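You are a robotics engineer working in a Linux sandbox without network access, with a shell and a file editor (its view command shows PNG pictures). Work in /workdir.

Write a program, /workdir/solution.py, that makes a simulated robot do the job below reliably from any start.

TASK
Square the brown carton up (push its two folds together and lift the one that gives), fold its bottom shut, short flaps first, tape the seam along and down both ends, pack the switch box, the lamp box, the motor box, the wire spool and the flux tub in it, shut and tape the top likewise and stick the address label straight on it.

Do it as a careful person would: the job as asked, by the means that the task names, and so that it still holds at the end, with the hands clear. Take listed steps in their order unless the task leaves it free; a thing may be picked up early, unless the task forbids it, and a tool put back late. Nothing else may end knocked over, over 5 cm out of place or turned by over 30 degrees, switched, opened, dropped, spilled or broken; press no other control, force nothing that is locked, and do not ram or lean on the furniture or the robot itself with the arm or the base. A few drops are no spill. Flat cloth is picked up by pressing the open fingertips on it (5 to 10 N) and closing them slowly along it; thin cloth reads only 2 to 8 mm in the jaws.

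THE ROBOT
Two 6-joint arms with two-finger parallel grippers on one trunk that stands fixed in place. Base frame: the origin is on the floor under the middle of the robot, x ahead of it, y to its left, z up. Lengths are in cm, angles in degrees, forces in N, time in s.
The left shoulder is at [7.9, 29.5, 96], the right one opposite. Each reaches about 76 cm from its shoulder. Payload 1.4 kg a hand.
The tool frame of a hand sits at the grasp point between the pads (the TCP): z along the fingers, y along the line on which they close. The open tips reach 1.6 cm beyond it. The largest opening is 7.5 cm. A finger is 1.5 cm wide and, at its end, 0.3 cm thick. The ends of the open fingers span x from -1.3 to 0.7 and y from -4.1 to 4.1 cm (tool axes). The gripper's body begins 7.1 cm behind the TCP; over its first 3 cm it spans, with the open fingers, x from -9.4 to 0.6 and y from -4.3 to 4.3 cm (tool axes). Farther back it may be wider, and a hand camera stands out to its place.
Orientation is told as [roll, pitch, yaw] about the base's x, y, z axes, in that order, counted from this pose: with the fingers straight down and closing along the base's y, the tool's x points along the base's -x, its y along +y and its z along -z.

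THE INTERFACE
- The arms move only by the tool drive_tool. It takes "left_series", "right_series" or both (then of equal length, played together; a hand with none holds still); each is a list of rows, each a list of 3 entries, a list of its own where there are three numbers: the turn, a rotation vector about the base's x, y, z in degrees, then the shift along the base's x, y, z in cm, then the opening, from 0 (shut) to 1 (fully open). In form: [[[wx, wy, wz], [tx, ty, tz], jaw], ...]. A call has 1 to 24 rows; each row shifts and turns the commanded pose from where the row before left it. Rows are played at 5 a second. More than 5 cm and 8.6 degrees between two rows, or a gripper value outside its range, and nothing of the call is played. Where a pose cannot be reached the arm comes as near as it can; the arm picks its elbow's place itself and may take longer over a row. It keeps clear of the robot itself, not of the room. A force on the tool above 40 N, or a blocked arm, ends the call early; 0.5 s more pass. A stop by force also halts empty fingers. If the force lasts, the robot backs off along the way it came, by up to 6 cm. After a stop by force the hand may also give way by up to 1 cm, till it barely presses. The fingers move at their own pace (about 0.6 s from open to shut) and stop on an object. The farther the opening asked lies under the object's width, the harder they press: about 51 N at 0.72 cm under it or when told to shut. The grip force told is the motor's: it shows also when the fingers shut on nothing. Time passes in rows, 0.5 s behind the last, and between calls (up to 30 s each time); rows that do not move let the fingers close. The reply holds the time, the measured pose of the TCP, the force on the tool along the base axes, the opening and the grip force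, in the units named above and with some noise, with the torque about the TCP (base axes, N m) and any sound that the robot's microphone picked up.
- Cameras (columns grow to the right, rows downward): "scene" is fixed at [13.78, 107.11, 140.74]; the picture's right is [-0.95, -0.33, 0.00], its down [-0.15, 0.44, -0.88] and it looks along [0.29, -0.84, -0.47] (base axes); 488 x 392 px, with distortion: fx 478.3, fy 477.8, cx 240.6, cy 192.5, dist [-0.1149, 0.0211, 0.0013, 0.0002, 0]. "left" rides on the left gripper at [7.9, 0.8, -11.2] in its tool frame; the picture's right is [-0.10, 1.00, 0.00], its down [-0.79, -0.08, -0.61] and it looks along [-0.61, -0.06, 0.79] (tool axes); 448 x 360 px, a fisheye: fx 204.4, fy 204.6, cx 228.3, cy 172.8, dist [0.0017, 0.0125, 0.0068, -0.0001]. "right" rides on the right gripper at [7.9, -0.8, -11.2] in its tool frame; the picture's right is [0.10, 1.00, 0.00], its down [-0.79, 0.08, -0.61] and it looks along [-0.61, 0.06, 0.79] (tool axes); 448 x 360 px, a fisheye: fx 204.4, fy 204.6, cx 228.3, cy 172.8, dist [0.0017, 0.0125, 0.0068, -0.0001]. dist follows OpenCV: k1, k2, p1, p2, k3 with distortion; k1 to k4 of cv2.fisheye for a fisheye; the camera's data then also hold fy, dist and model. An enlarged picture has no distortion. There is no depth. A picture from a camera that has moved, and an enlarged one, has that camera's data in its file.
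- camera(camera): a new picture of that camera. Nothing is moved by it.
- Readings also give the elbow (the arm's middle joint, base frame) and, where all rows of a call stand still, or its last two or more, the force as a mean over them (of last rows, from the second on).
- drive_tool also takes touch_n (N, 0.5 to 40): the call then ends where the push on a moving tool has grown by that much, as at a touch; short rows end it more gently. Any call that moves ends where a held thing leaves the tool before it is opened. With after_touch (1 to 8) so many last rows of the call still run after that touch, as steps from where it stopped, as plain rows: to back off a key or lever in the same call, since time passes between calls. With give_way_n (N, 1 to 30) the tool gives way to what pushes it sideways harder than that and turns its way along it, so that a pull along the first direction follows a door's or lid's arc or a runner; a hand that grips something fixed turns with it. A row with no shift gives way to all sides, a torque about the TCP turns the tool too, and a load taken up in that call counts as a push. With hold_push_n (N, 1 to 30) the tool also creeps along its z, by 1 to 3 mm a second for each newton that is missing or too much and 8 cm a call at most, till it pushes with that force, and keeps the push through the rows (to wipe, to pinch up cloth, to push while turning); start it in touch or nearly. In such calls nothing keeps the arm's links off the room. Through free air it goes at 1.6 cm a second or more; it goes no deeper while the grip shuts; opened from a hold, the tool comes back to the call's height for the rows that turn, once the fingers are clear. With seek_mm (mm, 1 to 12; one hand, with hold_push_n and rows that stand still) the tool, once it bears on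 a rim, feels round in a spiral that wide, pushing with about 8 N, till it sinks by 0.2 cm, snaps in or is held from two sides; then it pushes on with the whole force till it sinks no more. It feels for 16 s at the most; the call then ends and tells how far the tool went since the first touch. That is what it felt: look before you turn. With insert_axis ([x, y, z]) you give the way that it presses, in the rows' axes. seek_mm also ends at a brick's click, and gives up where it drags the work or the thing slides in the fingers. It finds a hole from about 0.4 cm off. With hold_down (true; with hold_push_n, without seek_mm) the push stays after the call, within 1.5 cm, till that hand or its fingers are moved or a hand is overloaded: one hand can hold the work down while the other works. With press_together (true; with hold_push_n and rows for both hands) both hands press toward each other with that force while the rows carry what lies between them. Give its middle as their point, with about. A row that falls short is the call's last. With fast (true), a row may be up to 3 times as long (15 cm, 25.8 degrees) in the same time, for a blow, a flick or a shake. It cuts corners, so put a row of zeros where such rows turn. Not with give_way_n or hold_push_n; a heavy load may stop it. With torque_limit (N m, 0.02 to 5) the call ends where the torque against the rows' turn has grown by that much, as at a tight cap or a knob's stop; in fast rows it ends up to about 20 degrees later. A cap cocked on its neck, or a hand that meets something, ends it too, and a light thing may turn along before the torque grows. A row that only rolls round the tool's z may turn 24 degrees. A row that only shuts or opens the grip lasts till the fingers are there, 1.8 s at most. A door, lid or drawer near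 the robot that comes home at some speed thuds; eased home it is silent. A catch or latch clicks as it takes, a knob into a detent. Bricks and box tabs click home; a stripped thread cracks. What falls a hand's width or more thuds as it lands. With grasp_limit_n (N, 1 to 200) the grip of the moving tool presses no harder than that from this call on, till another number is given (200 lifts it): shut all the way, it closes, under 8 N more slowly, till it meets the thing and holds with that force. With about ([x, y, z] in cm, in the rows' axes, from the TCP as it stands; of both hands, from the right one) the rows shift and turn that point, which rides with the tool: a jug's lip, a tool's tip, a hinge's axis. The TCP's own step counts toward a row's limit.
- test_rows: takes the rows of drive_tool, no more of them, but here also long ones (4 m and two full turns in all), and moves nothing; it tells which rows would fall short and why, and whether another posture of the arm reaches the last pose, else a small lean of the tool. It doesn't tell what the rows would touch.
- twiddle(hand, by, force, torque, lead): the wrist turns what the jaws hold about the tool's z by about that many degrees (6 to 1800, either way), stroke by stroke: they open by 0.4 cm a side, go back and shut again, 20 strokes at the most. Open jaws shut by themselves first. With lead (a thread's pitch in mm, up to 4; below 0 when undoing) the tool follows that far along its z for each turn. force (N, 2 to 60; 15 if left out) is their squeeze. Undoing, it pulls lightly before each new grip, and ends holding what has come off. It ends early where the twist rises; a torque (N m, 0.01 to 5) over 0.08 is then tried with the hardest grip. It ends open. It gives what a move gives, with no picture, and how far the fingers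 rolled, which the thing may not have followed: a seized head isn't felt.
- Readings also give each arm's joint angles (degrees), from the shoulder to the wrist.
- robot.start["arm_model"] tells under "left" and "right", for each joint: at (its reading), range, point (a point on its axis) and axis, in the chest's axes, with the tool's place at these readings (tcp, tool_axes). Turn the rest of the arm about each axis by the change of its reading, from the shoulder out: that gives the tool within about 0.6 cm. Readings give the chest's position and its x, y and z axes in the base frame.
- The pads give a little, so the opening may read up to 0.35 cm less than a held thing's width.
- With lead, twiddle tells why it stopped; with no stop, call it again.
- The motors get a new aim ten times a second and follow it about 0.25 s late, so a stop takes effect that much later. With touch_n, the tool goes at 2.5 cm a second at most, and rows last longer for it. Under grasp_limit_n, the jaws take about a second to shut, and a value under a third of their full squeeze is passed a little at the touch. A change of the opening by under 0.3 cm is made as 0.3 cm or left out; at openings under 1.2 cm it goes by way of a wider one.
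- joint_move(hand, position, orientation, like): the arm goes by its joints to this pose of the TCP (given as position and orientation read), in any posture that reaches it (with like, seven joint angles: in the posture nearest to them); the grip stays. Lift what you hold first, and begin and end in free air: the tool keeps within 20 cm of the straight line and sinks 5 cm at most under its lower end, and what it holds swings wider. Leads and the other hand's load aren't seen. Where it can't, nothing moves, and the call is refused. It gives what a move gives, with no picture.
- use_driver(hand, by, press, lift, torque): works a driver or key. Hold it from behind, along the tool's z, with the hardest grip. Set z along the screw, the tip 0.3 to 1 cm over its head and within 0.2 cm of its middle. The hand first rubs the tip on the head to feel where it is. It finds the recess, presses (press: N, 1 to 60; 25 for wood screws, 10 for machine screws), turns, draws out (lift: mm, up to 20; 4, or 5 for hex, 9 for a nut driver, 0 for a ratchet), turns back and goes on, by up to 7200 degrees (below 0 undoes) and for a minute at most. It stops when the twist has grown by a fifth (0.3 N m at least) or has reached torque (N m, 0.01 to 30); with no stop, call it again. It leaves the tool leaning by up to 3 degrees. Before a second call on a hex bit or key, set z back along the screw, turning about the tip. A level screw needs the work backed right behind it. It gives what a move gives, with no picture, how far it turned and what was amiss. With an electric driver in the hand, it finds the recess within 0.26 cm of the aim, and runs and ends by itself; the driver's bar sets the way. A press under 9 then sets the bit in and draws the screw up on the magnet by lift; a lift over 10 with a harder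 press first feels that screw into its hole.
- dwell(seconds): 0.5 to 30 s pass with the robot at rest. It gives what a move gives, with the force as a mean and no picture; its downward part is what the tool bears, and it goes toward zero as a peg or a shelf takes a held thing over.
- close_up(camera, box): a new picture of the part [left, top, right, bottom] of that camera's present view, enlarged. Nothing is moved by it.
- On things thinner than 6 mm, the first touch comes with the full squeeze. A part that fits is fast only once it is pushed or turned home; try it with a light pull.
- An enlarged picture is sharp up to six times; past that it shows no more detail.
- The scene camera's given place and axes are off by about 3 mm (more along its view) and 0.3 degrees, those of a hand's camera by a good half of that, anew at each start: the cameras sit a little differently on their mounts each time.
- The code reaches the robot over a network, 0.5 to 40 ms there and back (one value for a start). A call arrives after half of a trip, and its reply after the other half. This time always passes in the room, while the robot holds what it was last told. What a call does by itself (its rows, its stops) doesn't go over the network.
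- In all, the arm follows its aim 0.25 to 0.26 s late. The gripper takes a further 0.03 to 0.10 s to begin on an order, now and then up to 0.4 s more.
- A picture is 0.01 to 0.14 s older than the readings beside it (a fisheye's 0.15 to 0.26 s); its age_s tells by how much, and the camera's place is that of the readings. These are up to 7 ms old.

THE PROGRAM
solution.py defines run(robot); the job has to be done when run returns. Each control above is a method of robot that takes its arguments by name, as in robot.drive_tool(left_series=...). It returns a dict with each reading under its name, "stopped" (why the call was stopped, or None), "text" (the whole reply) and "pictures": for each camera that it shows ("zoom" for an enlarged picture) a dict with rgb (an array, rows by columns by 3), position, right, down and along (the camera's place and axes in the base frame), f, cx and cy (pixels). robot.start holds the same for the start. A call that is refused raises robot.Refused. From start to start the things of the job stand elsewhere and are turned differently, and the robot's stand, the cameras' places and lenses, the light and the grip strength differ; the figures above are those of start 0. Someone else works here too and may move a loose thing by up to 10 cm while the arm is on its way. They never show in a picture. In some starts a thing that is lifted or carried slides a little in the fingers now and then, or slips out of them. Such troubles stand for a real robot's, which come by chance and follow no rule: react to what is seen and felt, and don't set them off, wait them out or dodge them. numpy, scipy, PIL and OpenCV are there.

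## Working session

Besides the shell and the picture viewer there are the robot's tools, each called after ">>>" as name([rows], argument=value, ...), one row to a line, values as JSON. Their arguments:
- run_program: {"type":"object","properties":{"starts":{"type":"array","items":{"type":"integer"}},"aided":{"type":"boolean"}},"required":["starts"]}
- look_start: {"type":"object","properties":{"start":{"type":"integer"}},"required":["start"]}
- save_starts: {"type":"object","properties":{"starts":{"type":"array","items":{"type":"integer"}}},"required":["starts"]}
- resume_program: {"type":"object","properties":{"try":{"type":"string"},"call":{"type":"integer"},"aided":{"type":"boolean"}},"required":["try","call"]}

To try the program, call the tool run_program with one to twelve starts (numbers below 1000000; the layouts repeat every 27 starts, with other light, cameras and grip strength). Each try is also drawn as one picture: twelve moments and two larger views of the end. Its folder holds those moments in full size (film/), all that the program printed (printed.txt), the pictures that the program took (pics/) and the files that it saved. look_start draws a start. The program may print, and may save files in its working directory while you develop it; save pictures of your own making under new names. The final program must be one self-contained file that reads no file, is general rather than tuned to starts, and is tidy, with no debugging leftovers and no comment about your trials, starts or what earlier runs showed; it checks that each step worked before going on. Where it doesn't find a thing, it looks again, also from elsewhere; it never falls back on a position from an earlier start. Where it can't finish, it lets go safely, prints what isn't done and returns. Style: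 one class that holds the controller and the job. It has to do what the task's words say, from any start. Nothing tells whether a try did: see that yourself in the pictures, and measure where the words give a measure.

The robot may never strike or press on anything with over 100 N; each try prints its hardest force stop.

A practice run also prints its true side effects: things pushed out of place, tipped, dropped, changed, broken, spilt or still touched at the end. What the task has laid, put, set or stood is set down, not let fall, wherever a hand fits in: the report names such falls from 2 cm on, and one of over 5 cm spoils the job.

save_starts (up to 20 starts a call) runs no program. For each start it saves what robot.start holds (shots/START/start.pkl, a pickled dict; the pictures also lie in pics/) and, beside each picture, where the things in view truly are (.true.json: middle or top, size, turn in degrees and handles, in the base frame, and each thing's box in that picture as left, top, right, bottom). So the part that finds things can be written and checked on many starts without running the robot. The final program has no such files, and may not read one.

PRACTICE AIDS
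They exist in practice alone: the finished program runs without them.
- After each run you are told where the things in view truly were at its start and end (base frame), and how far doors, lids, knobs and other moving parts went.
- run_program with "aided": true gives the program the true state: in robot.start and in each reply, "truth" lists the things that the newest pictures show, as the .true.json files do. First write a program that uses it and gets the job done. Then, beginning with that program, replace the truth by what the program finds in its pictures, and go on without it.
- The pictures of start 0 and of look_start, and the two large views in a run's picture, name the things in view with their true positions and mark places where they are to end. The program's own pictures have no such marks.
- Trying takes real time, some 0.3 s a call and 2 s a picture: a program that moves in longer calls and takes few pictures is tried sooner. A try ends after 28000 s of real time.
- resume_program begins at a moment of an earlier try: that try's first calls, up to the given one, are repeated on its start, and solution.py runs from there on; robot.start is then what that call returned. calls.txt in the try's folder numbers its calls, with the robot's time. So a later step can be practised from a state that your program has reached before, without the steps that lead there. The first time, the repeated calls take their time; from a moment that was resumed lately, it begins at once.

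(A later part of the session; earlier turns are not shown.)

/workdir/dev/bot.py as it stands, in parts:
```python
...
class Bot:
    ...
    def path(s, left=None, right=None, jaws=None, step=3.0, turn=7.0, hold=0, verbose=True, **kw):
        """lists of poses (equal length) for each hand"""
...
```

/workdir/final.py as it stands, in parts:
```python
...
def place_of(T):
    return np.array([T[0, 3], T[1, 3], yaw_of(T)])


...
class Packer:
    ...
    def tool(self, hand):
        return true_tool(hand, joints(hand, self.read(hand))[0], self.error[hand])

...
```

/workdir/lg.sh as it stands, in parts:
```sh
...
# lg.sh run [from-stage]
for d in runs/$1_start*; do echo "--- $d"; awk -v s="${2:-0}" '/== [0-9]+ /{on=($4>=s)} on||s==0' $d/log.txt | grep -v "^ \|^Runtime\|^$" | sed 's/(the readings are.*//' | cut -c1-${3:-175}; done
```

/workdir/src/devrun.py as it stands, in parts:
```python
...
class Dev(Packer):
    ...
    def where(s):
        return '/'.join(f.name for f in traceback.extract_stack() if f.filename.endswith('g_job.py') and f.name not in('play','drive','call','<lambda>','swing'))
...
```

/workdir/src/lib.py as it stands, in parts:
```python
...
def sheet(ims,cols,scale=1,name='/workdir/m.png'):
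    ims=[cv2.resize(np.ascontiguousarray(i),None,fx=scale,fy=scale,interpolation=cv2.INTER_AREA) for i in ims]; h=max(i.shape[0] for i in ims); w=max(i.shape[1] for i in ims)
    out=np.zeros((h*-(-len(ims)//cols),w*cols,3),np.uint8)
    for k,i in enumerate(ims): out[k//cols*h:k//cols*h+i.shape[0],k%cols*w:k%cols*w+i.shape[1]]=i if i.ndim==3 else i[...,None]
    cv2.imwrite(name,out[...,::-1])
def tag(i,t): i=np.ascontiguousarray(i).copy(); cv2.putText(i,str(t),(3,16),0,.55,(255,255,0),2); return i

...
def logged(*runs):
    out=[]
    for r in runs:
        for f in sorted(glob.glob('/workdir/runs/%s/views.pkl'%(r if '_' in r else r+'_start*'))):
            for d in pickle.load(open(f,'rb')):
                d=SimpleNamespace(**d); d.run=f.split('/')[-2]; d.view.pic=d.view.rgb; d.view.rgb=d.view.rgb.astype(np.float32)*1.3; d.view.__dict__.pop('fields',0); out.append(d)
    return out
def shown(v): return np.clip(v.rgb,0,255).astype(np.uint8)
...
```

>>> run_program(starts=[37,38,39,40,41,42,43,44], aided=true)

```text
start 37: the program ran to its end; ended at 1285 s after 628 calls; force stops 0; side effects: none; picture: runs/106_start37/film.png
truly, at the start (base frame, cm): brown carton middle [53.0, 18.3, 74.2], turned -102.0 degrees; switch box middle [49.5, 40.9, 75.6], turned -85.0 degrees; brown carton inside top [48.2, 19.3, 81.8], turned -102.0 degrees; lamp box middle [57.9, 44.9, 75.7], turned 4.0 degrees; motor box middle [57.6, 37.3, 76.1], turned -1.0 degrees; wire spool middle [41.9, 44.6, 75.8], turned 92.0 degrees; flux tub middle [42.3, 36.7, 76.3], turned -88.0 degrees; address label middle [57.9, -36.4, 81.5], turned -71.0 degrees; brown carton back bottom flap middle [40.7, 5.6, 75.1], turned to 0.0 degrees (shut 90.0, open 0.0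); order tray middle [50.0, 40.9, 74.6], turned -88.0 degrees; brown carton left bottom flap middle [44.9, 23.1, 74.8], turned to 0.0 degrees (shut 90.0, open 0.0); brown carton back wall middle [49.9, 3.6, 75.1], turned to 178.0 degrees (shut 90.0, open 0.0); brown carton front bottom flap middle [43.9, 20.2, 74.2], turned to 0.0 degrees (shut 90.0, open 0.0); brown carton left wall middle [53.7, 21.2, 74.8], turned to 2.0 degrees (shut 90.0, open 0.0); blue tape gun middle [53.5, -16.4, 76.9], turned 8.0 degrees; brown carton back top flap middle [59.1, 1.7, 75.1], turned to 0.0 degrees (shut 90.0, open 0.0)
truly, at the end (base frame, cm): brown carton middle [49.5, 10.3, 79.7], turned -37.0 degrees; address label middle [42.3, 0.8, 85.5], turned -125.0 degrees; order tray middle [50.0, 40.9, 74.6], turned -88.0 degrees; brown carton left wall middle [36.6, 10.4, 79.7], turned to 87.4 degrees (shut 90.0, open 0.0); brown carton left top flap middle [39.8, 8.2, 84.9], turned to 90.7 degrees (shut 90.0, open 0.0); label feeder middle [61.5, -35.1, 77.7], turned -71.0 degrees; brown carton front top flap middle [47.2, 7.3, 85.3], turned to 90.1 degrees (shut 90.0, open 0.0); blue tape gun middle [53.0, -16.6, 76.9], turned 7.0 degrees; brown carton back wall middle [40.8, -2.3, 79.7], turned to 92.6 degrees (shut 90.0, open 0.0)
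truly, parts that move: brown carton back bottom flap turns from 90 (shut) to 0 (open) degrees: 0 at the start, -15 to 90.3 on the way, 90 at the end; brown carton left bottom flap turns from 90 (shut) to 0 (open) degrees: 0 at the start, 0 to 157 on the way, 89.7 at the end; brown carton back wall turns from 90 (shut) to 0 (open) degrees: 178 at the start, 45 to 178 on the way, 92.6 at the end; brown carton front bottom flap turns from 90 (shut) to 0 (open) degrees: 0 at the start, -5.7 to 90.3 on the way, 90 at the end; brown carton left wall turns from 90 (shut) to 0 (open) degrees: 2 at the start, 2 to 135 on the way, 87.4 at the end; brown carton back top flap turns from 90 (shut) to 0 (open) degrees: 0 at the start, -1.3 to 90.4 on the way, 90.1 at the end; brown carton left top flap turns from 90 (shut) to 0 (open) degrees: 0 at the start, -79.6 to 161.2 on the way, 90.7 at the end; brown carton front top flap turns from 90 (shut) to 0 (open) degrees: 0 at the start, -16.5 to 90.3 on the way, 90.1 at the end
Trouble in clearing the gun away: an arm was stopped: stopped in row 18 (right hand): the held thing left the tool; the commanded pose is now the measured one.
Trouble in packing the motor box: an arm was stopped: stopped in row 5 (left hand): the held thing left the tool; the commanded pose is now the measured one.
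The label sits 2 degrees off straight.
done

start 38: the program ran to its end; ended at 1197 s after 590 calls; force stops 0; side effects: none; picture: runs/106_start38/film.png
truly, at the start (base frame, cm): brown carton middle [52.1, 18.1, 74.2], turned -100.0 degrees; switch box middle [48.9, 41.2, 75.6], turned -84.0 degrees; brown carton inside top [47.2, 19.0, 81.8], turned -100.0 degrees; lamp box middle [57.2, 45.5, 75.7], turned 5.0 degrees; motor box middle [57.1, 37.8, 76.1], turned 0.0 degrees; wire spool middle [41.2, 44.8, 75.8], turned 93.0 degrees; flux tub middle [41.8, 36.9, 76.3], turned -87.0 degrees; address label middle [50.0, -39.2, 81.5], turned -68.0 degrees; brown carton back bottom flap middle [40.2, 5.0, 75.1], turned to 0.0 degrees (shut 90.0, open 0.0); brown carton back wall middle [49.4, 3.3, 75.1], turned to 178.0 degrees (shut 90.0, open 0.0); brown carton front bottom flap middle [42.9, 19.8, 74.2], turned to 0.0 degrees (shut 90.0, open 0.0); brown carton left bottom flap middle [43.8, 22.7, 74.8], turned to 0.0 degrees (shut 90.0, open 0.0); brown carton back top flap middle [58.6, 1.7, 75.1], turned to 0.0 degrees (shut 90.0, open 0.0); blue tape gun middle [52.7, -15.5, 76.9], turned 5.0 degrees; brown carton left wall middle [52.6, 21.0, 74.8], turned to 2.0 degrees (shut 90.0, open 0.0); order tray middle [49.4, 41.3, 74.6], turned -87.0 degrees
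truly, at the end (base frame, cm): brown carton middle [50.4, 11.4, 79.7], turned -34.0 degrees; address label middle [43.5, 1.3, 85.5], turned -123.0 degrees; order tray middle [49.4, 41.3, 74.6], turned -87.0 degrees; label feeder middle [53.6, -37.7, 77.7], turned -69.0 degrees; brown carton left wall middle [37.5, 10.7, 79.7], turned to 87.4 degrees (shut 90.0, open 0.0); brown carton left top flap middle [40.7, 8.7, 84.8], turned to 91.3 degrees (shut 90.0, open 0.0); brown carton front top flap middle [48.2, 8.2, 85.3], turned to 90.2 degrees (shut 90.0, open 0.0); blue tape gun middle [52.3, -16.2, 76.9], turned 6.0 degrees; brown carton back top flap middle [44.5, 1.4, 85.3], turned to 90.1 degrees (shut 90.0, open 0.0)
truly, parts that move: brown carton back bottom flap turns from 90 (shut) to 0 (open) degrees: 0 at the start, -15.2 to 90.4 on the way, 90 at the end; brown carton back wall turns from 90 (shut) to 0 (open) degrees: 178 at the start, 45 to 178 on the way, 92.6 at the end; brown carton front bottom flap turns from 90 (shut) to 0 (open) degrees: 0 at the start, -2.3 to 90.4 on the way, 90 at the end; brown carton left bottom flap turns from 90 (shut) to 0 (open) degrees: 0 at the start, 0 to 155.4 on the way, 89.7 at the end; brown carton back top flap turns from 90 (shut) to 0 (open) degrees: 0 at the start, -0.9 to 90.4 on the way, 90.1 at the end; brown carton left wall turns from 90 (shut) to 0 (open) degrees: 2 at the start, 2 to 135 on the way, 87.4 at the end; brown carton left top flap turns from 90 (shut) to 0 (open) degrees: 0 at the start, -82.1 to 161.9 on the way, 91.3 at the end; brown carton front top flap turns from 90 (shut) to 0 (open) degrees: 0 at the start, -15.5 to 90.4 on the way, 90.2 at the end
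The label sits 0 degrees off straight.
done

start 39: the program ran to its end; ended at 1181 s after 575 calls; force stops 0; side effects: none; picture: runs/106_start39/film.png
truly, at the start (base frame, cm): brown carton middle [48.1, 15.9, 74.2], turned -91.0 degrees; switch box middle [49.5, 40.5, 75.6], turned -87.0 degrees; brown carton inside top [43.2, 15.9, 81.8], turned -91.0 degrees; lamp box middle [58.0, 44.3, 75.7], turned 2.0 degrees; motor box middle [57.5, 36.7, 76.1], turned -3.0 degrees; wire spool middle [42.0, 44.5, 75.8], turned 90.0 degrees; flux tub middle [42.2, 36.5, 76.3], turned -90.0 degrees; address label middle [57.8, -33.7, 81.5], turned -87.0 degrees; brown carton back bottom flap middle [38.5, 1.0, 75.1], turned to 0.0 degrees (shut 90.0, open 0.0); brown carton back wall middle [47.9, 0.9, 75.1], turned to 178.0 degrees (shut 90.0, open 0.0); brown carton front bottom flap middle [38.8, 16.0, 74.2], turned to 0.0 degrees (shut 90.0, open 0.0); brown carton left bottom flap middle [39.2, 19.0, 74.8], turned to 0.0 degrees (shut 90.0, open 0.0); order tray middle [50.0, 40.5, 74.6], turned -90.0 degrees; blue tape gun middle [48.9, -16.9, 76.9], turned 1.0 degrees; brown carton left wall middle [48.2, 18.9, 74.8], turned to 2.0 degrees (shut 90.0, open 0.0); brown carton back top flap middle [57.3, 0.7, 75.1], turned to 0.0 degrees (shut 90.0, open 0.0)
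truly, at the end (base frame, cm): brown carton middle [50.4, 11.1, 79.7], turned -35.0 degrees; address label middle [44.0, 0.9, 85.5], turned -124.0 degrees; order tray middle [50.0, 40.5, 74.6], turned -90.0 degrees; brown carton left wall middle [37.5, 10.7, 79.7], turned to 87.4 degrees (shut 90.0, open 0.0); brown carton left top flap middle [40.7, 8.6, 84.8], turned to 91.4 degrees (shut 90.0, open 0.0); blue tape gun middle [47.3, -17.6, 76.9], turned 1.0 degrees; label feeder middle [61.6, -33.5, 77.7], turned -86.0 degrees; brown carton front top flap middle [48.2, 8.0, 85.3], turned to 90.2 degrees (shut 90.0, open 0.0)
truly, parts that move: brown carton back bottom flap turns from 90 (shut) to 0 (open) degrees: 0 at the start, -15 to 90.4 on the way, 90 at the end; brown carton back wall turns from 90 (shut) to 0 (open) degrees: 178 at the start, 45 to 178 on the way, 92.6 at the end; brown carton front bottom flap turns from 90 (shut) to 0 (open) degrees: 0 at the start, -0.2 to 90.3 on the way, 90 at the end; brown carton left bottom flap turns from 90 (shut) to 0 (open) degrees: 0 at the start, 0 to 155.4 on the way, 89.7 at the end; brown carton left wall turns from 90 (shut) to 0 (open) degrees: 2 at the start, 2 to 135 on the way, 87.4 at the end; brown carton back top flap turns from 90 (shut) to 0 (open) degrees: 0 at the start, -0.5 to 90.4 on the way, 90.2 at the end; brown carton left top flap turns from 90 (shut) to 0 (open) degrees: 0 at the start, -80.3 to 162.6 on the way, 91.4 at the end; brown carton front top flap turns from 90 (shut) to 0 (open) degrees: 0 at the start, -14.8 to 90.4 on the way, 90.2 at the end
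The label sits 1 degrees off straight.
done

start 40: the program ran to its end; ended at 1190 s after 577 calls; force stops 0; side effects: none; picture: runs/106_start40/film.png
truly, at the start (base frame, cm): brown carton middle [54.3, 24.0, 74.2], turned -96.0 degrees; switch box middle [53.8, 46.5, 75.6], turned -89.0 degrees; brown carton inside top [49.4, 24.6, 81.8], turned -96.0 degrees; lamp box middle [62.4, 50.0, 75.7], turned 0.0 degrees; motor box middle [61.7, 42.4, 76.1], turned -5.0 degrees; wire spool middle [46.4, 50.8, 75.8], turned 88.0 degrees; flux tub middle [46.4, 42.8, 76.3], turned -92.0 degrees; address label middle [54.1, -31.6, 81.5], turned -70.0 degrees; brown carton right bottom flap middle [43.5, 7.1, 74.4], turned to -0.0 degrees (shut 90.0, open 0.0); brown carton back bottom flap middle [43.4, 10.1, 75.1], turned to 0.0 degrees (shut 90.0, open 0.0); brown carton back wall middle [52.7, 9.1, 75.1], turned to 178.0 degrees (shut 90.0, open 0.0); brown carton front bottom flap middle [45.0, 25.0, 74.2], turned to 0.0 degrees (shut 90.0, open 0.0); blue tape gun middle [52.5, -12.0, 76.9], turned 8.0 degrees; brown carton left bottom flap middle [45.7, 28.0, 74.8], turned to 0.0 degrees (shut 90.0, open 0.0); brown carton back top flap middle [62.0, 8.1, 75.1], turned to 0.0 degrees (shut 90.0, open 0.0); brown carton left wall middle [54.7, 27.0, 74.8], turned to 2.0 degrees (shut 90.0, open 0.0)
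truly, at the end (base frame, cm): brown carton middle [54.0, 16.0, 79.7], turned -30.0 degrees; address label middle [48.3, 5.9, 85.5], turned -120.0 degrees; brown carton left wall middle [41.2, 14.6, 79.7], turned to 87.4 degrees (shut 90.0, open 0.0); order tray middle [54.3, 46.5, 74.6], turned -92.0 degrees; brown carton left top flap middle [44.5, 12.8, 84.9], turned to 90.8 degrees (shut 90.0, open 0.0); label feeder middle [57.7, -30.3, 77.7], turned -70.0 degrees; brown carton front top flap middle [52.1, 12.7, 85.3], turned to 90.0 degrees (shut 90.0, open 0.0); brown carton back top flap middle [48.7, 5.7, 85.3], turned to 90.1 degrees (shut 90.0, open 0.0); blue tape gun middle [50.7, -13.0, 76.9], turned 8.0 degrees; brown carton front bottom flap middle [52.1, 12.7, 74.2], turned to 90.0 degrees (shut 90.0, open 0.0)
truly, parts that move: brown carton right bottom flap turns from 90 (shut) to 0 (open) degrees: -0 at the start, -0 to 155.8 on the way, 89.7 at the end; brown carton back bottom flap turns from 90 (shut) to 0 (open) degrees: 0 at the start, -13.8 to 90.4 on the way, 90 at the end; brown carton back wall turns from 90 (shut) to 0 (open) degrees: 178 at the start, 45 to 178 on the way, 92.6 at the end; brown carton front bottom flap turns from 90 (shut) to 0 (open) degrees: 0 at the start, -4.7 to 90.4 on the way, 90 at the end; brown carton left bottom flap turns from 90 (shut) to 0 (open) degrees: 0 at the start, 0 to 155.5 on the way, 89.7 at the end; brown carton back top flap turns from 90 (shut) to 0 (open) degrees: 0 at the start, -1.1 to 90.4 on the way, 90.1 at the end; brown carton left wall turns from 90 (shut) to 0 (open) degrees: 2 at the start, 2 to 135 on the way, 87.4 at the end; brown carton left top flap turns from 90 (shut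) to 0 (open) degrees: 0 at the start, -79.8 to 161.6 on the way, 90.8 at the end
Trouble in folding the short flaps of the top: no way is free for the left hand.
The label sits 1 degrees off straight.
done

start 41: the program ran to its end; ended at 1196 s after 575 calls; force stops 0; side effects: none; picture: runs/106_start41/film.png
truly, at the start (base frame, cm): brown carton middle [41.3, 12.8, 74.2], turned -93.0 degrees; switch box middle [39.5, 35.5, 75.6], turned -87.0 degrees; brown carton inside top [36.3, 13.0, 81.8], turned -93.0 degrees; lamp box middle [48.0, 39.3, 75.7], turned 2.0 degrees; motor box middle [47.5, 31.7, 76.1], turned -3.0 degrees; wire spool middle [32.0, 39.5, 75.8], turned 90.0 degrees; flux tub middle [32.2, 31.5, 76.3], turned -90.0 degrees; address label middle [41.8, -44.0, 81.5], turned -65.0 degrees; brown carton back bottom flap middle [31.2, -1.7, 75.1], turned to 0.0 degrees (shut 90.0, open 0.0); brown carton back wall middle [40.6, -2.2, 75.1], turned to 178.0 degrees (shut 90.0, open 0.0); brown carton front bottom flap middle [31.9, 13.2, 74.2], turned to 0.0 degrees (shut 90.0, open 0.0); brown carton left bottom flap middle [32.4, 16.2, 74.8], turned to 0.0 degrees (shut 90.0, open 0.0); brown carton left wall middle [41.4, 15.8, 74.8], turned to 2.0 degrees (shut 90.0, open 0.0); order tray middle [40.0, 35.5, 74.6], turned -90.0 degrees; brown carton back top flap middle [49.9, -2.6, 75.1], turned to 0.0 degrees (shut 90.0, open 0.0); blue tape gun middle [39.5, -21.9, 76.9], turned 0.0 degrees
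truly, at the end (base frame, cm): brown carton middle [46.1, 7.0, 79.7], turned -35.0 degrees; address label middle [47.8, -44.1, 81.6], turned -136.0 degrees; blue tape gun middle [25.0, -41.5, 76.9], turned 57.0 degrees; label feeder middle [45.3, -42.4, 77.7], turned -65.0 degrees; order tray middle [40.0, 35.5, 74.6], turned -90.0 degrees; orange t-shirt middle [53.9, 59.7, 77.1], its own corners (two of the hem, then the upper outer ends) [[57.1, 60.8, 74.9], [54.5, 61.5, 74.1], [48.1, 68.3, 74.1], [56.6, 49.7, 74.2]], the middle of its top edge [49.5, 58.0, 74.2], 21% lying open; brown carton left wall middle [33.1, 6.7, 79.7], turned to 88.0 degrees (shut 90.0, open 0.0); brown carton left top flap middle [36.3, 4.6, 84.9], turned to 90.7 degrees (shut 90.0, open 0.0); brown carton back wall middle [37.7, -5.9, 79.7], turned to 92.0 degrees (shut 90.0, open 0.0); brown carton back top flap middle [39.8, -2.7, 85.3], turned to 90.3 degrees (shut 90.0, open 0.0); brown carton front top flap middle [43.9, 3.9, 85.3], turned to 90.2 degrees (shut 90.0, open 0.0); brown carton right top flap middle [47.4, -3.5, 84.8], turned to 92.4 degrees (shut 90.0, open 0.0)
truly, parts that move: brown carton back bottom flap turns from 90 (shut) to 0 (open) degrees: 0 at the start, -14.5 to 90.5 on the way, 90 at the end; brown carton back wall turns from 90 (shut) to 0 (open) degrees: 178 at the start, 45 to 178 on the way, 92 at the end; brown carton front bottom flap turns from 90 (shut) to 0 (open) degrees: 0 at the start, -1.5 to 90.4 on the way, 90 at the end; brown carton left bottom flap turns from 90 (shut) to 0 (open) degrees: 0 at the start, 0 to 150.9 on the way, 89.7 at the end; brown carton left wall turns from 90 (shut) to 0 (open) degrees: 2 at the start, 2 to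 135 on the way, 88 at the end; brown carton back top flap turns from 90 (shut) to 0 (open) degrees: 0 at the start, -1.1 to 90.4 on the way, 90.3 at the end; brown carton left top flap turns from 90 (shut) to 0 (open) degrees: 0 at the start, -80.1 to 160.4 on the way, 90.7 at the end; brown carton front top flap turns from 90 (shut) to 0 (open) degrees: 0 at the start, -14.6 to 90.3 on the way, 90.2 at the end
Trouble in sticking the label on: an arm was stopped: stopped in row 3 (right hand): the held thing left the tool; the commanded pose is now the measured one.
Trouble in sticking the label on: no way is free for the right hand.
Trouble in sticking the label on: no way is free for the right hand.
Trouble in sticking the label on: no way is free for the right hand.
FAILED 18 RuntimeError('gave up')

start 42: the program ran to its end; ended at 1189 s after 582 calls; force stops 0; side effects: none; picture: runs/106_start42/film.png
truly, at the start (base frame, cm): brown carton middle [53.3, 16.1, 74.2], turned -87.0 degrees; switch box middle [43.1, 42.3, 75.6], turned 174.0 degrees; brown carton inside top [48.3, 15.9, 81.8], turned -87.0 degrees; lamp box middle [45.5, 33.3, 75.7], turned -97.0 degrees; motor box middle [38.0, 35.0, 76.1], turned -102.0 degrees; wire spool middle [48.2, 49.0, 75.8], turned -9.0 degrees; flux tub middle [40.3, 50.1, 76.3], turned 171.0 degrees; address label middle [52.4, -38.1, 81.5], turned -73.0 degrees; brown carton back bottom flap middle [44.7, 0.7, 75.1], turned to 0.0 degrees (shut 90.0, open 0.0); brown carton front bottom flap middle [43.9, 15.7, 74.2], turned to 0.0 degrees (shut 90.0, open 0.0); brown carton left bottom flap middle [44.2, 18.7, 74.8], turned to 0.0 degrees (shut 90.0, open 0.0); brown carton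 back wall middle [54.0, 1.2, 75.1], turned to 178.0 degrees (shut 90.0, open 0.0); order tray middle [43.0, 41.8, 74.6], turned 171.0 degrees; blue tape gun middle [53.3, -16.5, 76.9], turned 4.0 degrees; brown carton left wall middle [53.2, 19.2, 74.8], turned to 2.0 degrees (shut 90.0, open 0.0); brown carton back top flap middle [63.4, 1.6, 75.1], turned to 0.0 degrees (shut 90.0, open 0.0)
truly, at the end (base frame, cm): brown carton middle [50.7, 11.0, 79.7], turned -34.0 degrees; address label middle [44.3, 0.8, 85.5], turned -123.0 degrees; order tray middle [43.0, 41.8, 74.6], turned 171.0 degrees; label feeder middle [56.1, -37.0, 77.7], turned -73.0 degrees; brown carton left wall middle [37.8, 10.5, 79.7], turned to 87.4 degrees (shut 90.0, open 0.0); brown carton left top flap middle [41.1, 8.4, 84.8], turned to 91.6 degrees (shut 90.0, open 0.0); brown carton front top flap middle [48.5, 7.8, 85.3], turned to 90.1 degrees (shut 90.0, open 0.0); blue tape gun middle [53.0, -17.0, 76.9], turned 4.0 degrees
truly, parts that move: brown carton back bottom flap turns from 90 (shut) to 0 (open) degrees: 0 at the start, -14.5 to 90.3 on the way, 90 at the end; brown carton front bottom flap turns from 90 (shut) to 0 (open) degrees: 0 at the start, -2.1 to 90.4 on the way, 90 at the end; brown carton left bottom flap turns from 90 (shut) to 0 (open) degrees: 0 at the start, 0 to 155.7 on the way, 89.7 at the end; brown carton back wall turns from 90 (shut) to 0 (open) degrees: 178 at the start, 45 to 178 on the way, 92.6 at the end; brown carton left wall turns from 90 (shut) to 0 (open) degrees: 2 at the start, 2 to 135 on the way, 87.4 at the end; brown carton back top flap turns from 90 (shut) to 0 (open) degrees: 0 at the start, -1.5 to 90.4 on the way, 90.1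 at the end; brown carton left top flap turns from 90 (shut) to 0 (open) degrees: 0 at the start, -80.6 to 163.8 on the way, 91.6 at the end; brown carton front top flap turns from 90 (shut) to 0 (open) degrees: 0 at the start, -14 to 90.4 on the way, 90.1 at the end
The label sits 1 degrees off straight.
done

start 43: the program ran to its end; ended at 1315 s after 666 calls; force stops 3, the hardest at 46 N; side effects: none; picture: runs/106_start43/film.png
truly, at the start (base frame, cm): switch box middle [48.2, 35.8, 75.6], turned -81.0 degrees; brown carton inside top [44.9, 11.5, 81.8], turned -88.0 degrees; lamp box middle [56.3, 40.4, 75.7], turned 8.0 degrees; motor box middle [56.5, 32.8, 76.1], turned 3.0 degrees; wire spool middle [40.3, 39.0, 75.8], turned 96.0 degrees; flux tub middle [41.3, 31.1, 76.3], turned -84.0 degrees; address label middle [55.1, -42.1, 81.5], turned -103.0 degrees; brown carton back bottom flap middle [41.0, -3.7, 75.1], turned to 0.0 degrees (shut 90.0, open 0.0); brown carton front bottom flap middle [40.5, 11.3, 74.2], turned to 0.0 degrees (shut 90.0, open 0.0); brown carton left bottom flap middle [40.8, 14.3, 74.8], turned to 0.0 degrees (shut 90.0, open 0.0); brown carton back wall middle [50.4, -3.3, 75.1], turned to 178.0 degrees (shut 90.0, open 0.0); brown carton left wall middle [49.8, 14.6, 74.8], turned to 2.0 degrees (shut 90.0, open 0.0); brown carton back top flap middle [59.8, -3.0, 75.1], turned to 0.0 degrees (shut 90.0, open 0.0); blue tape gun middle [49.8, -27.3, 76.9], turned 2.0 degrees; order tray middle [48.7, 35.8, 74.6], turned -84.0 degrees; brown carton front top flap middle [59.3, 12.0, 74.2], turned to 0.0 degrees (shut 90.0, open 0.0)
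truly, at the end (base frame, cm): brown carton middle [47.0, 6.2, 79.7], turned -35.0 degrees; address label middle [53.9, -55.6, 74.0], turned -90.0 degrees; blue tape gun middle [37.9, -51.8, 76.9], turned -97.0 degrees; label feeder middle [49.3, -45.1, 77.7], turned -57.0 degrees; order tray middle [48.7, 35.8, 74.6], turned -84.0 degrees; brown carton left wall middle [34.1, 5.9, 79.7], turned to 87.4 degrees (shut 90.0, open 0.0); brown carton back wall middle [38.7, -6.7, 79.7], turned to 92.6 degrees (shut 90.0, open 0.0); brown carton left top flap middle [37.4, 3.8, 84.7], turned to 92.7 degrees (shut 90.0, open 0.0); brown carton back top flap middle [40.9, -3.6, 85.3], turned to 90.2 degrees (shut 90.0, open 0.0); brown carton front top flap middle [44.8, 3.1, 85.3], turned to 90.3 degrees (shut 90.0, open 0.0); brown carton right top flap middle [48.4, -4.4, 84.8], turned to 91.2 degrees (shut 90.0, open 0.0); orange t-shirt middle [63.9, 59.7, 77.1], its own corners (two of the hem, then the upper outer ends) [[67.1, 60.8, 74.9], [64.5, 61.5, 74.1], [58.1, 68.3, 74.1], [66.6, 49.7, 74.2]], the middle of its top edge [59.5, 58.0, 74.2], 21% lying open
truly, parts that move: brown carton back bottom flap turns from 90 (shut) to 0 (open) degrees: 0 at the start, -14.8 to 90.4 on the way, 90 at the end; brown carton front bottom flap turns from 90 (shut) to 0 (open) degrees: 0 at the start, -2.4 to 90.4 on the way, 90 at the end; brown carton left bottom flap turns from 90 (shut) to 0 (open) degrees: 0 at the start, 0 to 154.6 on the way, 89.7 at the end; brown carton back wall turns from 90 (shut) to 0 (open) degrees: 178 at the start, 45 to 178 on the way, 92.6 at the end; brown carton left wall turns from 90 (shut) to 0 (open) degrees: 2 at the start, 2 to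 135 on the way, 87.4 at the end; brown carton back top flap turns from 90 (shut) to 0 (open) degrees: 0 at the start, -0.8 to 90.4 on the way, 90.2 at the end; brown carton front top flap turns from 90 (shut) to 0 (open) degrees: 0 at the start, -16 to 90.4 on the way, 90.3 at the end; brown carton left top flap turns from 90 (shut) to 0 (open) degrees: 0 at the start, -80.2 to 164.8 on the way, 92.7 at the end
Trouble in clearing the gun away: an arm was stopped: stopped in row 24 (right hand): the arm was blocked; the commanded pose is now the measured one.
While letting go: an arm was stopped: stopped in row 16 (right hand): the arm was blocked; the commanded pose is now the measured one.
Trouble in clearing the gun away: an arm was stopped: stopped in row 9 (right hand): the force on the tool passed its limit at 46 N (the readings are from after the stop); the commanded pose is now the measured one.
While letting go: an arm was stopped: stopped in row 6 (right hand): the force on the tool passed its limit at 44 N (the readings are from after the stop); the commanded pose is now the measured one.
Trouble in clearing the gun away: an arm was stopped: stopped in row 1 (right hand): the force on the tool passed its limit at 40 N (the readings are from after the stop); the commanded pose is now the measured one.
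Trouble in sticking the label on: the label is not to be seen.
Trouble in sticking the label on: the label is not to be seen.
Trouble in sticking the label on: the label is not to be seen.
Trouble in sticking the label on: the label is not to be seen.
FAILED 18 RuntimeError('gave up')

start 44: the program ran to its end; ended at 1208 s after 595 calls; force stops 0; side effects: none; picture: runs/106_start44/film.png
truly, at the start (base frame, cm): brown carton middle [40.2, 13.4, 74.2], turned -90.0 degrees; switch box middle [39.5, 35.5, 75.6], turned -87.0 degrees; brown carton inside top [35.2, 13.4, 81.8], turned -90.0 degrees; lamp box middle [48.0, 39.3, 75.7], turned 2.0 degrees; motor box middle [47.5, 31.7, 76.1], turned -3.0 degrees; wire spool middle [32.0, 39.5, 75.8], turned 90.0 degrees; flux tub middle [32.2, 31.5, 76.3], turned -90.0 degrees; address label middle [45.4, -39.9, 81.5], turned -118.0 degrees; brown carton back bottom flap middle [30.8, -1.6, 75.1], turned to 0.0 degrees (shut 90.0, open 0.0); brown carton back wall middle [40.2, -1.5, 75.1], turned to 178.0 degrees (shut 90.0, open 0.0); brown carton front bottom flap middle [30.8, 13.4, 74.2], turned to 0.0 degrees (shut 90.0, open 0.0); order tray middle [40.0, 35.5, 74.6], turned -90.0 degrees; brown carton left bottom flap middle [31.2, 16.4, 74.8], turned to 0.0 degrees (shut 90.0, open 0.0); brown carton left wall middle [40.1, 16.5, 74.8], turned to 2.0 degrees (shut 90.0, open 0.0); brown carton back top flap middle [49.6, -1.5, 75.1], turned to 0.0 degrees (shut 90.0, open 0.0); blue tape gun middle [39.5, -20.8, 76.9], turned 4.0 degrees
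truly, at the end (base frame, cm): brown carton middle [47.6, 6.9, 79.7], turned -33.0 degrees; address label middle [41.5, -3.3, 85.5], turned -122.0 degrees; order tray middle [40.0, 35.5, 74.6], turned -90.0 degrees; label feeder middle [48.8, -41.7, 77.7], turned -118.0 degrees; blue tape gun middle [38.6, -21.6, 76.9], turned 4.0 degrees; orange t-shirt middle [53.9, 59.7, 77.1], its own corners (two of the hem, then the upper outer ends) [[57.1, 60.8, 74.9], [54.5, 61.5, 74.1], [48.1, 68.3, 74.1], [56.6, 49.7, 74.2]], the middle of its top edge [49.5, 58.0, 74.2], 21% lying open; brown carton left wall middle [34.7, 6.1, 79.7], turned to 87.4 degrees (shut 90.0, open 0.0); brown carton left top flap middle [38.0, 4.1, 84.8], turned to 91.7 degrees (shut 90.0, open 0.0); brown carton back wall middle [39.8, -6.3, 79.7], turned to 92.6 degrees (shut 90.0, open 0.0); brown carton back top flap middle [41.9, -3.1, 85.3], turned to 90.2 degrees (shut 90.0, open 0.0); brown carton front top flap middle [45.5, 3.7, 85.3], turned to 90.1 degrees (shut 90.0, open 0.0)
truly, parts that move: brown carton back bottom flap turns from 90 (shut) to 0 (open) degrees: 0 at the start, -15.6 to 90.4 on the way, 90 at the end; brown carton back wall turns from 90 (shut) to 0 (open) degrees: 178 at the start, 45 to 178 on the way, 92.6 at the end; brown carton front bottom flap turns from 90 (shut) to 0 (open) degrees: 0 at the start, -1.7 to 90.4 on the way, 90 at the end; brown carton left bottom flap turns from 90 (shut) to 0 (open) degrees: 0 at the start, 0 to 155.8 on the way, 89.7 at the end; brown carton left wall turns from 90 (shut) to 0 (open) degrees: 2 at the start, 2 to 135 on the way, 87.4 at the end; brown carton back top flap turns from 90 (shut) to 0 (open) degrees: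 0 at the start, -1.6 to 90.4 on the way, 90.2 at the end; brown carton left top flap turns from 90 (shut) to 0 (open) degrees: 0 at the start, -81.9 to 162.9 on the way, 91.7 at the end; brown carton front top flap turns from 90 (shut) to 0 (open) degrees: 0 at the start, -15.1 to 90.4 on the way, 90.1 at the end
The label sits 2 degrees off straight.
done
```

```bash
cd /workdir; for d in runs/106_start*; do echo "--- $d"; grep "  !\|beyond\|failed\|NOT\|slow\|== done" $d/log.txt | sed 's/(the readings are.*//; s/; the commanded.*//; s/ out of reach, approached as far as the arm can//' | cut -c1-170 | head -12; grep -h "dbg tape" $d/log.txt | cut -d' ' -f7- | tr '\n' '|'; echo; done; sed -n '1,/== 2/p' runs/106_start43/log.txt | grep -v TROUBLE | cut -c1-150 | head -12;  sed -n '/== 1 /,/== 2/p' runs/106_start37/log.txt | grep -v TROUBLE | cut -c1-150
```

```text
--- runs/106_start37
#71 t133   ! play attempt/clear_gun_away/put_gun/travel stopped in row 18 (right hand): the held thing left the tool
#72 t134   ! settle attempt/clear_gun_away/put_gun/travel/settle None
#72 t134   travel failed right [ 38.87 -40.39  81.92] [-22.  26. 110.  43.  95.  75.] margin 43 gaps [2.6  4.07]
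#74 t136   ! settle attempt/let_go/free_hand/settle None
#78 t140   ! settle attempt/let_go/free_hand/settle None
#372 t775   ! play attempt/pack/put_in/travel stopped in row 5 (left hand): the held thing left the tool
#373 t776   ! settle attempt/pack/put_in/travel/settle None
#373 t776   travel failed left [43.98 -2.03 98.16] [39. 39. 52. 63. 88.  5.] margin 13 gaps [5.5  3.69]
#375 t777   ! settle attempt/let_go/free_hand/settle None
#379 t782   ! settle attempt/let_go/free_hand/settle None
#401 t838   NOT still there motor box [('motor box', np.float64(0.5554184811164865), [np.float64(0.3488589928618499), np.float64(0.347031832374901)], array([ 0.07,  0.03,
#405 t848   NOT still there motor box [('motor box', np.float64(0.542254485280797), [np.float64(0.316192236329828), np.float64(0.35664853656355544)], array([ 0.3 ,  0.24,
1.0 1.0 1.0|1.0 1.0 1.0|
--- runs/106_start38
#107 t204   beyond reach left attempt/square_up/push_folds -1 [-10.  53.  48.  85.  64. -16.]
#122 t258   beyond reach left attempt/stand_up/raise_carton -4 [ 35.  49.  20.  89.  97. -13.]
#590 t1196 == done real 2256 cpu 154
1.0 1.0 1.0|1.0 1.0 1.0|
--- runs/106_start39
#575 t1181 == done real 2171 cpu 168
1.0 1.0 1.0|1.0 1.0 1.0|
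--- runs/106_start40
#122 t261   beyond reach left attempt/stand_up/raise_carton -2 [ 34.  52.  14.  92.  97. -14.]
#371 t778   travel failed left [29.7  10.02 88.  ] [ 43. -14. 152.  -5.  98.   7.] margin 23 gaps [4.89 0.27]
#371 t778   slow travel attempt/fold_short_flaps 8s
#373 t788   ! settle attempt/let_go/free_hand/settle None
#377 t794   ! settle attempt/let_go/free_hand/settle None
#577 t1190 == done real 2179 cpu 177
1.0 1.0 1.0|1.0 1.0 1.0|
--- runs/106_start41
#509 t1063   beyond reach right attempt/stick_label/take_label/peel_label -1 [ -51.   -1.  135.   29.   42. -121.]
#510 t1065   ! play attempt/stick_label/take_label/peel_label stopped in row 3 (right hand): the held thing left the tool
#511 t1065   ! settle attempt/stick_label/take_label/peel_label/settle None
#513 t1067   ! settle attempt/let_go/free_hand/settle None
#517 t1072   ! settle attempt/let_go/free_hand/settle None
#528 t1101   travel failed right [ 53.35 -49.91  84.57] [-30.  84.  14. 131.  78. 141.] margin -49 gaps [ 5.5  -0.83]
#530 t1104   ! settle attempt/let_go/free_hand/settle None
#534 t1108   ! settle attempt/let_go/free_hand/settle None
#546 t1139   travel failed right [ 53.37 -49.84  84.61] [-30.  84.  14. 131.  78. 141.] margin -49 gaps [ 5.5  -0.83]
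#548 t1142   ! settle attempt/let_go/free_hand/settle None
#552 t1147   ! settle attempt/let_go/free_hand/settle None
#564 t1178   travel failed right [ 53.39 -49.88  84.63] [-30.  84.  14. 131.  78. 141.] margin -49 gaps [ 5.5  -0.84]
1.0 1.0 1.0|1.0 1.0 1.0|
--- runs/106_start42
#123 t254   beyond reach left attempt/stand_up/raise_carton -3 [ 36.  50.  19.  89.  98. -12.]
#582 t1189 == done real 2942 cpu 167
1.0 1.0 1.0|1.0 1.0 1.0|
--- runs/106_start43
#72 t138   ! play attempt/clear_gun_away/put_gun/travel stopped in row 24 (right hand): the arm was blocked
#73 t139   ! settle attempt/clear_gun_away/put_gun/travel/settle None
#73 t139   travel failed right [ 37.21 -45.21  81.99] [-28.  25. 110.  41. 100.  69.] margin 47 gaps [5.04 3.97]
#75 t141   ! settle attempt/let_go/free_hand/settle None
#79 t145   ! settle attempt/let_go/free_hand/settle None
#81 t150   ! play attempt/let_go/free_hand/put_gun/travel stopped in row 16 (right hand): the arm was blocked
#82 t151   ! settle attempt/let_go/free_hand/put_gun/travel/settle None
#82 t151   travel failed right [ 37.21 -45.21  81.99] [-28.  25. 110.  41. 100.  69.] margin 47 gaps [5.5  3.97]
#86 t158   ! settle attempt/clear_gun_away/take_gun/free_hand/settle None
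#88 t161   ! play attempt/clear_gun_away/take_gun/free_hand/put_gun/travel stopped in row 9 (right hand): the force on the tool passed its limit at 46 N 
#89 t162   ! settle attempt/clear_gun_away/take_gun/free_hand/put_gun/travel/settle None
#89 t162   travel failed right [ 37.21 -45.21  81.99] [-28.  25. 110.  41. 100.  69.] margin 47 gaps [5.5  3.97]
1.0 1.0 1.0|1.0 1.0 1.0|
--- runs/106_start44
#595 t1208 == done real 3647 cpu 159
1.0 1.0 1.0|1.0 1.0 1.0|
#0 t0 == 0 finding the things real 0 cpu 0
#60 t81   spots [ 45.5  -4.  -90. ] [ 43.   0. -35.] [ 38.1 -52.5 -97.5] edge 27.6
#60 t81 == 1 clearing the gun away real 223 cpu 39
#63 t118   found tape gun [ 50.  -27.1   2.3] off [ 0.2  0.2 -0.2] 0.3 1.29
#71 t132   seat clear_gun_away turn -1.0 [-7.1 -1.8  0.1] true axis [-0.2 -0.2  0.6]
#72 t138   ! play attempt/clear_gun_away/put_gun/travel stopped in row 24 (right hand): the arm was blocked; the commanded pose is now the measured on
#73 t139   ! settle attempt/clear_gun_away/put_gun/travel/settle None
#73 t139   travel failed right [ 37.21 -45.21  81.99] [-28.  25. 110.  41. 100.  69.] margin 47 gaps [5.04 3.97]
#75 t141   ! settle attempt/let_go/free_hand/settle None
#79 t145   ! settle attempt/let_go/free_hand/settle None
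#81 t150   ! play attempt/let_go/free_hand/put_gun/travel stopped in row 16 (right hand): the arm was blocked; the commanded pose is now the measured 
#82 t151   ! settle attempt/let_go/free_hand/put_gun/travel/settle None
#60 t80 == 1 clearing the gun away real 278 cpu 57
#62 t114   found tape gun [ 53.7 -16.4   7.7] off [ 0.2 -0.  -0.1] -0.3 1.39
#70 t129   seat clear_gun_away turn 4.8 [-7.4 -1.7  0. ] true axis [-0.5  0.3 -0.2]
#71 t133   ! play attempt/clear_gun_away/put_gun/travel stopped in row 18 (right hand): the held thing left the tool; the commanded pose is now the me
#72 t134   ! settle attempt/clear_gun_away/put_gun/travel/settle None
#72 t134   travel failed right [ 38.87 -40.39  81.92] [-22.  26. 110.  43.  95.  75.] margin 43 gaps [2.6  4.07]
#74 t136   ! settle attempt/let_go/free_hand/settle None
#78 t140   ! settle attempt/let_go/free_hand/settle None
#84 t156   found tape gun [ 38.3 -45.1 -76.3] off [ 0.1 -0.3 -0. ] -0.3 1.33
#92 t170   seat clear_gun_away turn -1.8 [-7.6 -1.8 -0.3] true axis [-0.4 -0.1  0.3]
#94 t172   seat clear_gun_away turn -0.1 [-7.3 -1.8 -0.3] true axis [-0.2 -0.   0.4]
#97 t178 == 2 squaring the carton real 430 cpu 64
```

```bash
cd /workdir; export OMP_NUM_THREADS=1; cat > t.py <<'E'
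import sys; sys.path.insert(0,'src')
from lib import *
V=logged('106_start43'); ims=[]
for v in V:
    if v.stage==1:
        print(v.n,v.where[23:],v.tool['right'][:3,3].round(),{k:(np.round(t['centre']),t['yaw']) for k,t in v.truth.items() if 'label' in k or 'gun' in k}); ims.append(tag(shown(v.view),v.n))
print({k:place_of(T).round() for k,T in V[0].places.items() if k in('label','board','flat carton')})
sheet(ims[:6],3,.9)
E
python t.py; sed -n '/== 1 /,/== 2/p' runs/106_start43/log.txt | grep -v "TROUBLE\|settle" | tail -n +8 | cut -c1-150; grep -n "'label'" src/d_things.py | cut -c1-300
```

```text
63 take_gun/find/look [ 47. -31.  98.] {'address label': (array([ 55., -42.,  82.]), -103.0), 'blue tape gun': (array([ 50., -27.,  77.]), 2.0), 'label feeder': (array([ 59., -43.,  78.]), -103.0)}
66 take_gun/still_there [ 43. -29.  84.] {'address label': (array([ 55., -42.,  82.]), -103.0), 'blue tape gun': (array([ 50., -27.,  77.]), 2.0), 'label feeder': (array([ 59., -43.,  78.]), -103.0)}
71 take_gun/check_gun [ 43. -29.  81.] {'address label': (array([ 55., -42.,  82.]), -103.0), 'blue tape gun': (array([ 50., -27.,  82.]), 2.0), 'label feeder': (array([ 59., -43.,  78.]), -103.0)}
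105 take_gun/free_hand/put_gun/check_gun [ 39. -47.  84.] {'address label': (array([ 54., -56.,  75.]), -90.0), 'blue tape gun': (array([ 40., -54.,  81.]), -94.0), 'label feeder': (array([ 49., -46.,  78.]), -54.0)}
110 take_gun/find/look [ 34. -53.  98.] {'address label': (array([ 54., -56.,  75.]), -90.0), 'blue tape gun': (array([ 39., -55.,  77.]), -96.0), 'label feeder': (array([ 49., -46.,  78.]), -54.0)}
112 take_gun/still_there [ 38. -48.  84.] {'address label': (array([ 54., -56.,  75.]), -90.0), 'blue tape gun': (array([ 39., -55.,  77.]), -96.0), 'label feeder': (array([ 49., -46.,  78.]), -54.0)}
129 take_gun/find/look [ 38. -51.  98.] {'address label': (array([ 54., -56.,  74.]), -90.0), 'blue tape gun': (array([ 39., -55.,  77.]), -96.0), 'label feeder': (array([ 49., -46.,  78.]), -54.0)}
132 take_gun/still_there [ 38. -48.  84.] {'address label': (array([ 54., -56.,  74.]), -90.0), 'blue tape gun': (array([ 39., -55.,  77.]), -96.0), 'label feeder': (array([ 49., -46.,  78.]), -54.0)}
138 take_gun/check_gun [ 38. -47.  81.] {'address label': (array([ 54., -56.,  74.]), -90.0), 'blue tape gun': (array([ 39., -55.,  82.]), -97.0), 'label feeder': (array([ 49., -46.,  78.]), -54.0)}
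140 put_gun/check_gun [ 37. -45.  81.] {'address label': (array([ 54., -56.,  74.]), -90.0), 'blue tape gun': (array([ 38., -52.,  82.]), -98.0), 'label feeder': (array([ 49., -46.,  78.]), -54.0)}
{'board': array([73.,  1., 14.]), 'flat carton': array([ 50.,   4., -88.]), 'label': array([ 55., -42., -13.])}
#88 t161   ! play attempt/clear_gun_away/take_gun/free_hand/put_gun/travel stopped in row 9 (right hand): the force on the tool passed its limit at 46
#89 t162   travel failed right [ 37.21 -45.21  81.99] [-28.  25. 110.  41. 100.  69.] margin 47 gaps [5.5  3.97]
#97 t170   ! play attempt/let_go/free_hand/put_gun/travel stopped in row 6 (right hand): the force on the tool passed its limit at 44 N (the readings 
#98 t171   travel failed right [ 37.21 -45.21  81.99] [-28.  25. 110.  41. 100.  69.] margin 47 gaps [5.5  3.97]
#105 t181   seat free_hand turn -8.8 [-6.3 -1.9  0.3] true axis [ 0.4 -0.  -2.4]
#110 t189   found tape gun [ 39.  -54.9 -96.2] off [-0.1  0.1 -0.1] -0.2 1.36
#116 t199   ! play attempt/clear_gun_away/take_gun/grip stopped in row 1 (right hand): the force on the tool passed its limit at 40 N (the readings ar
#129 t218   found tape gun [ 38.9 -54.9 -95.8] off [-0.1  0.1 -0.2] 0.2 1.29
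#138 t234   seat clear_gun_away turn 1.7 [-7.4 -2.  -1. ] true axis [-0.2 -0.4 -0.3]
#140 t235   seat clear_gun_away turn -1.1 [-7.1 -2.  -0.8] true axis [ 0.1 -0.4  0. ]
#143 t242 == 2 squaring the carton real 548 cpu 49
69:    'label': thing(7.5, [oblong(-4.5, 4.5, -2.8, 2.8, 7.5, .5), oblong(-1.3, 9.3, -5.9, 5.9, 7.5, 2)],
```

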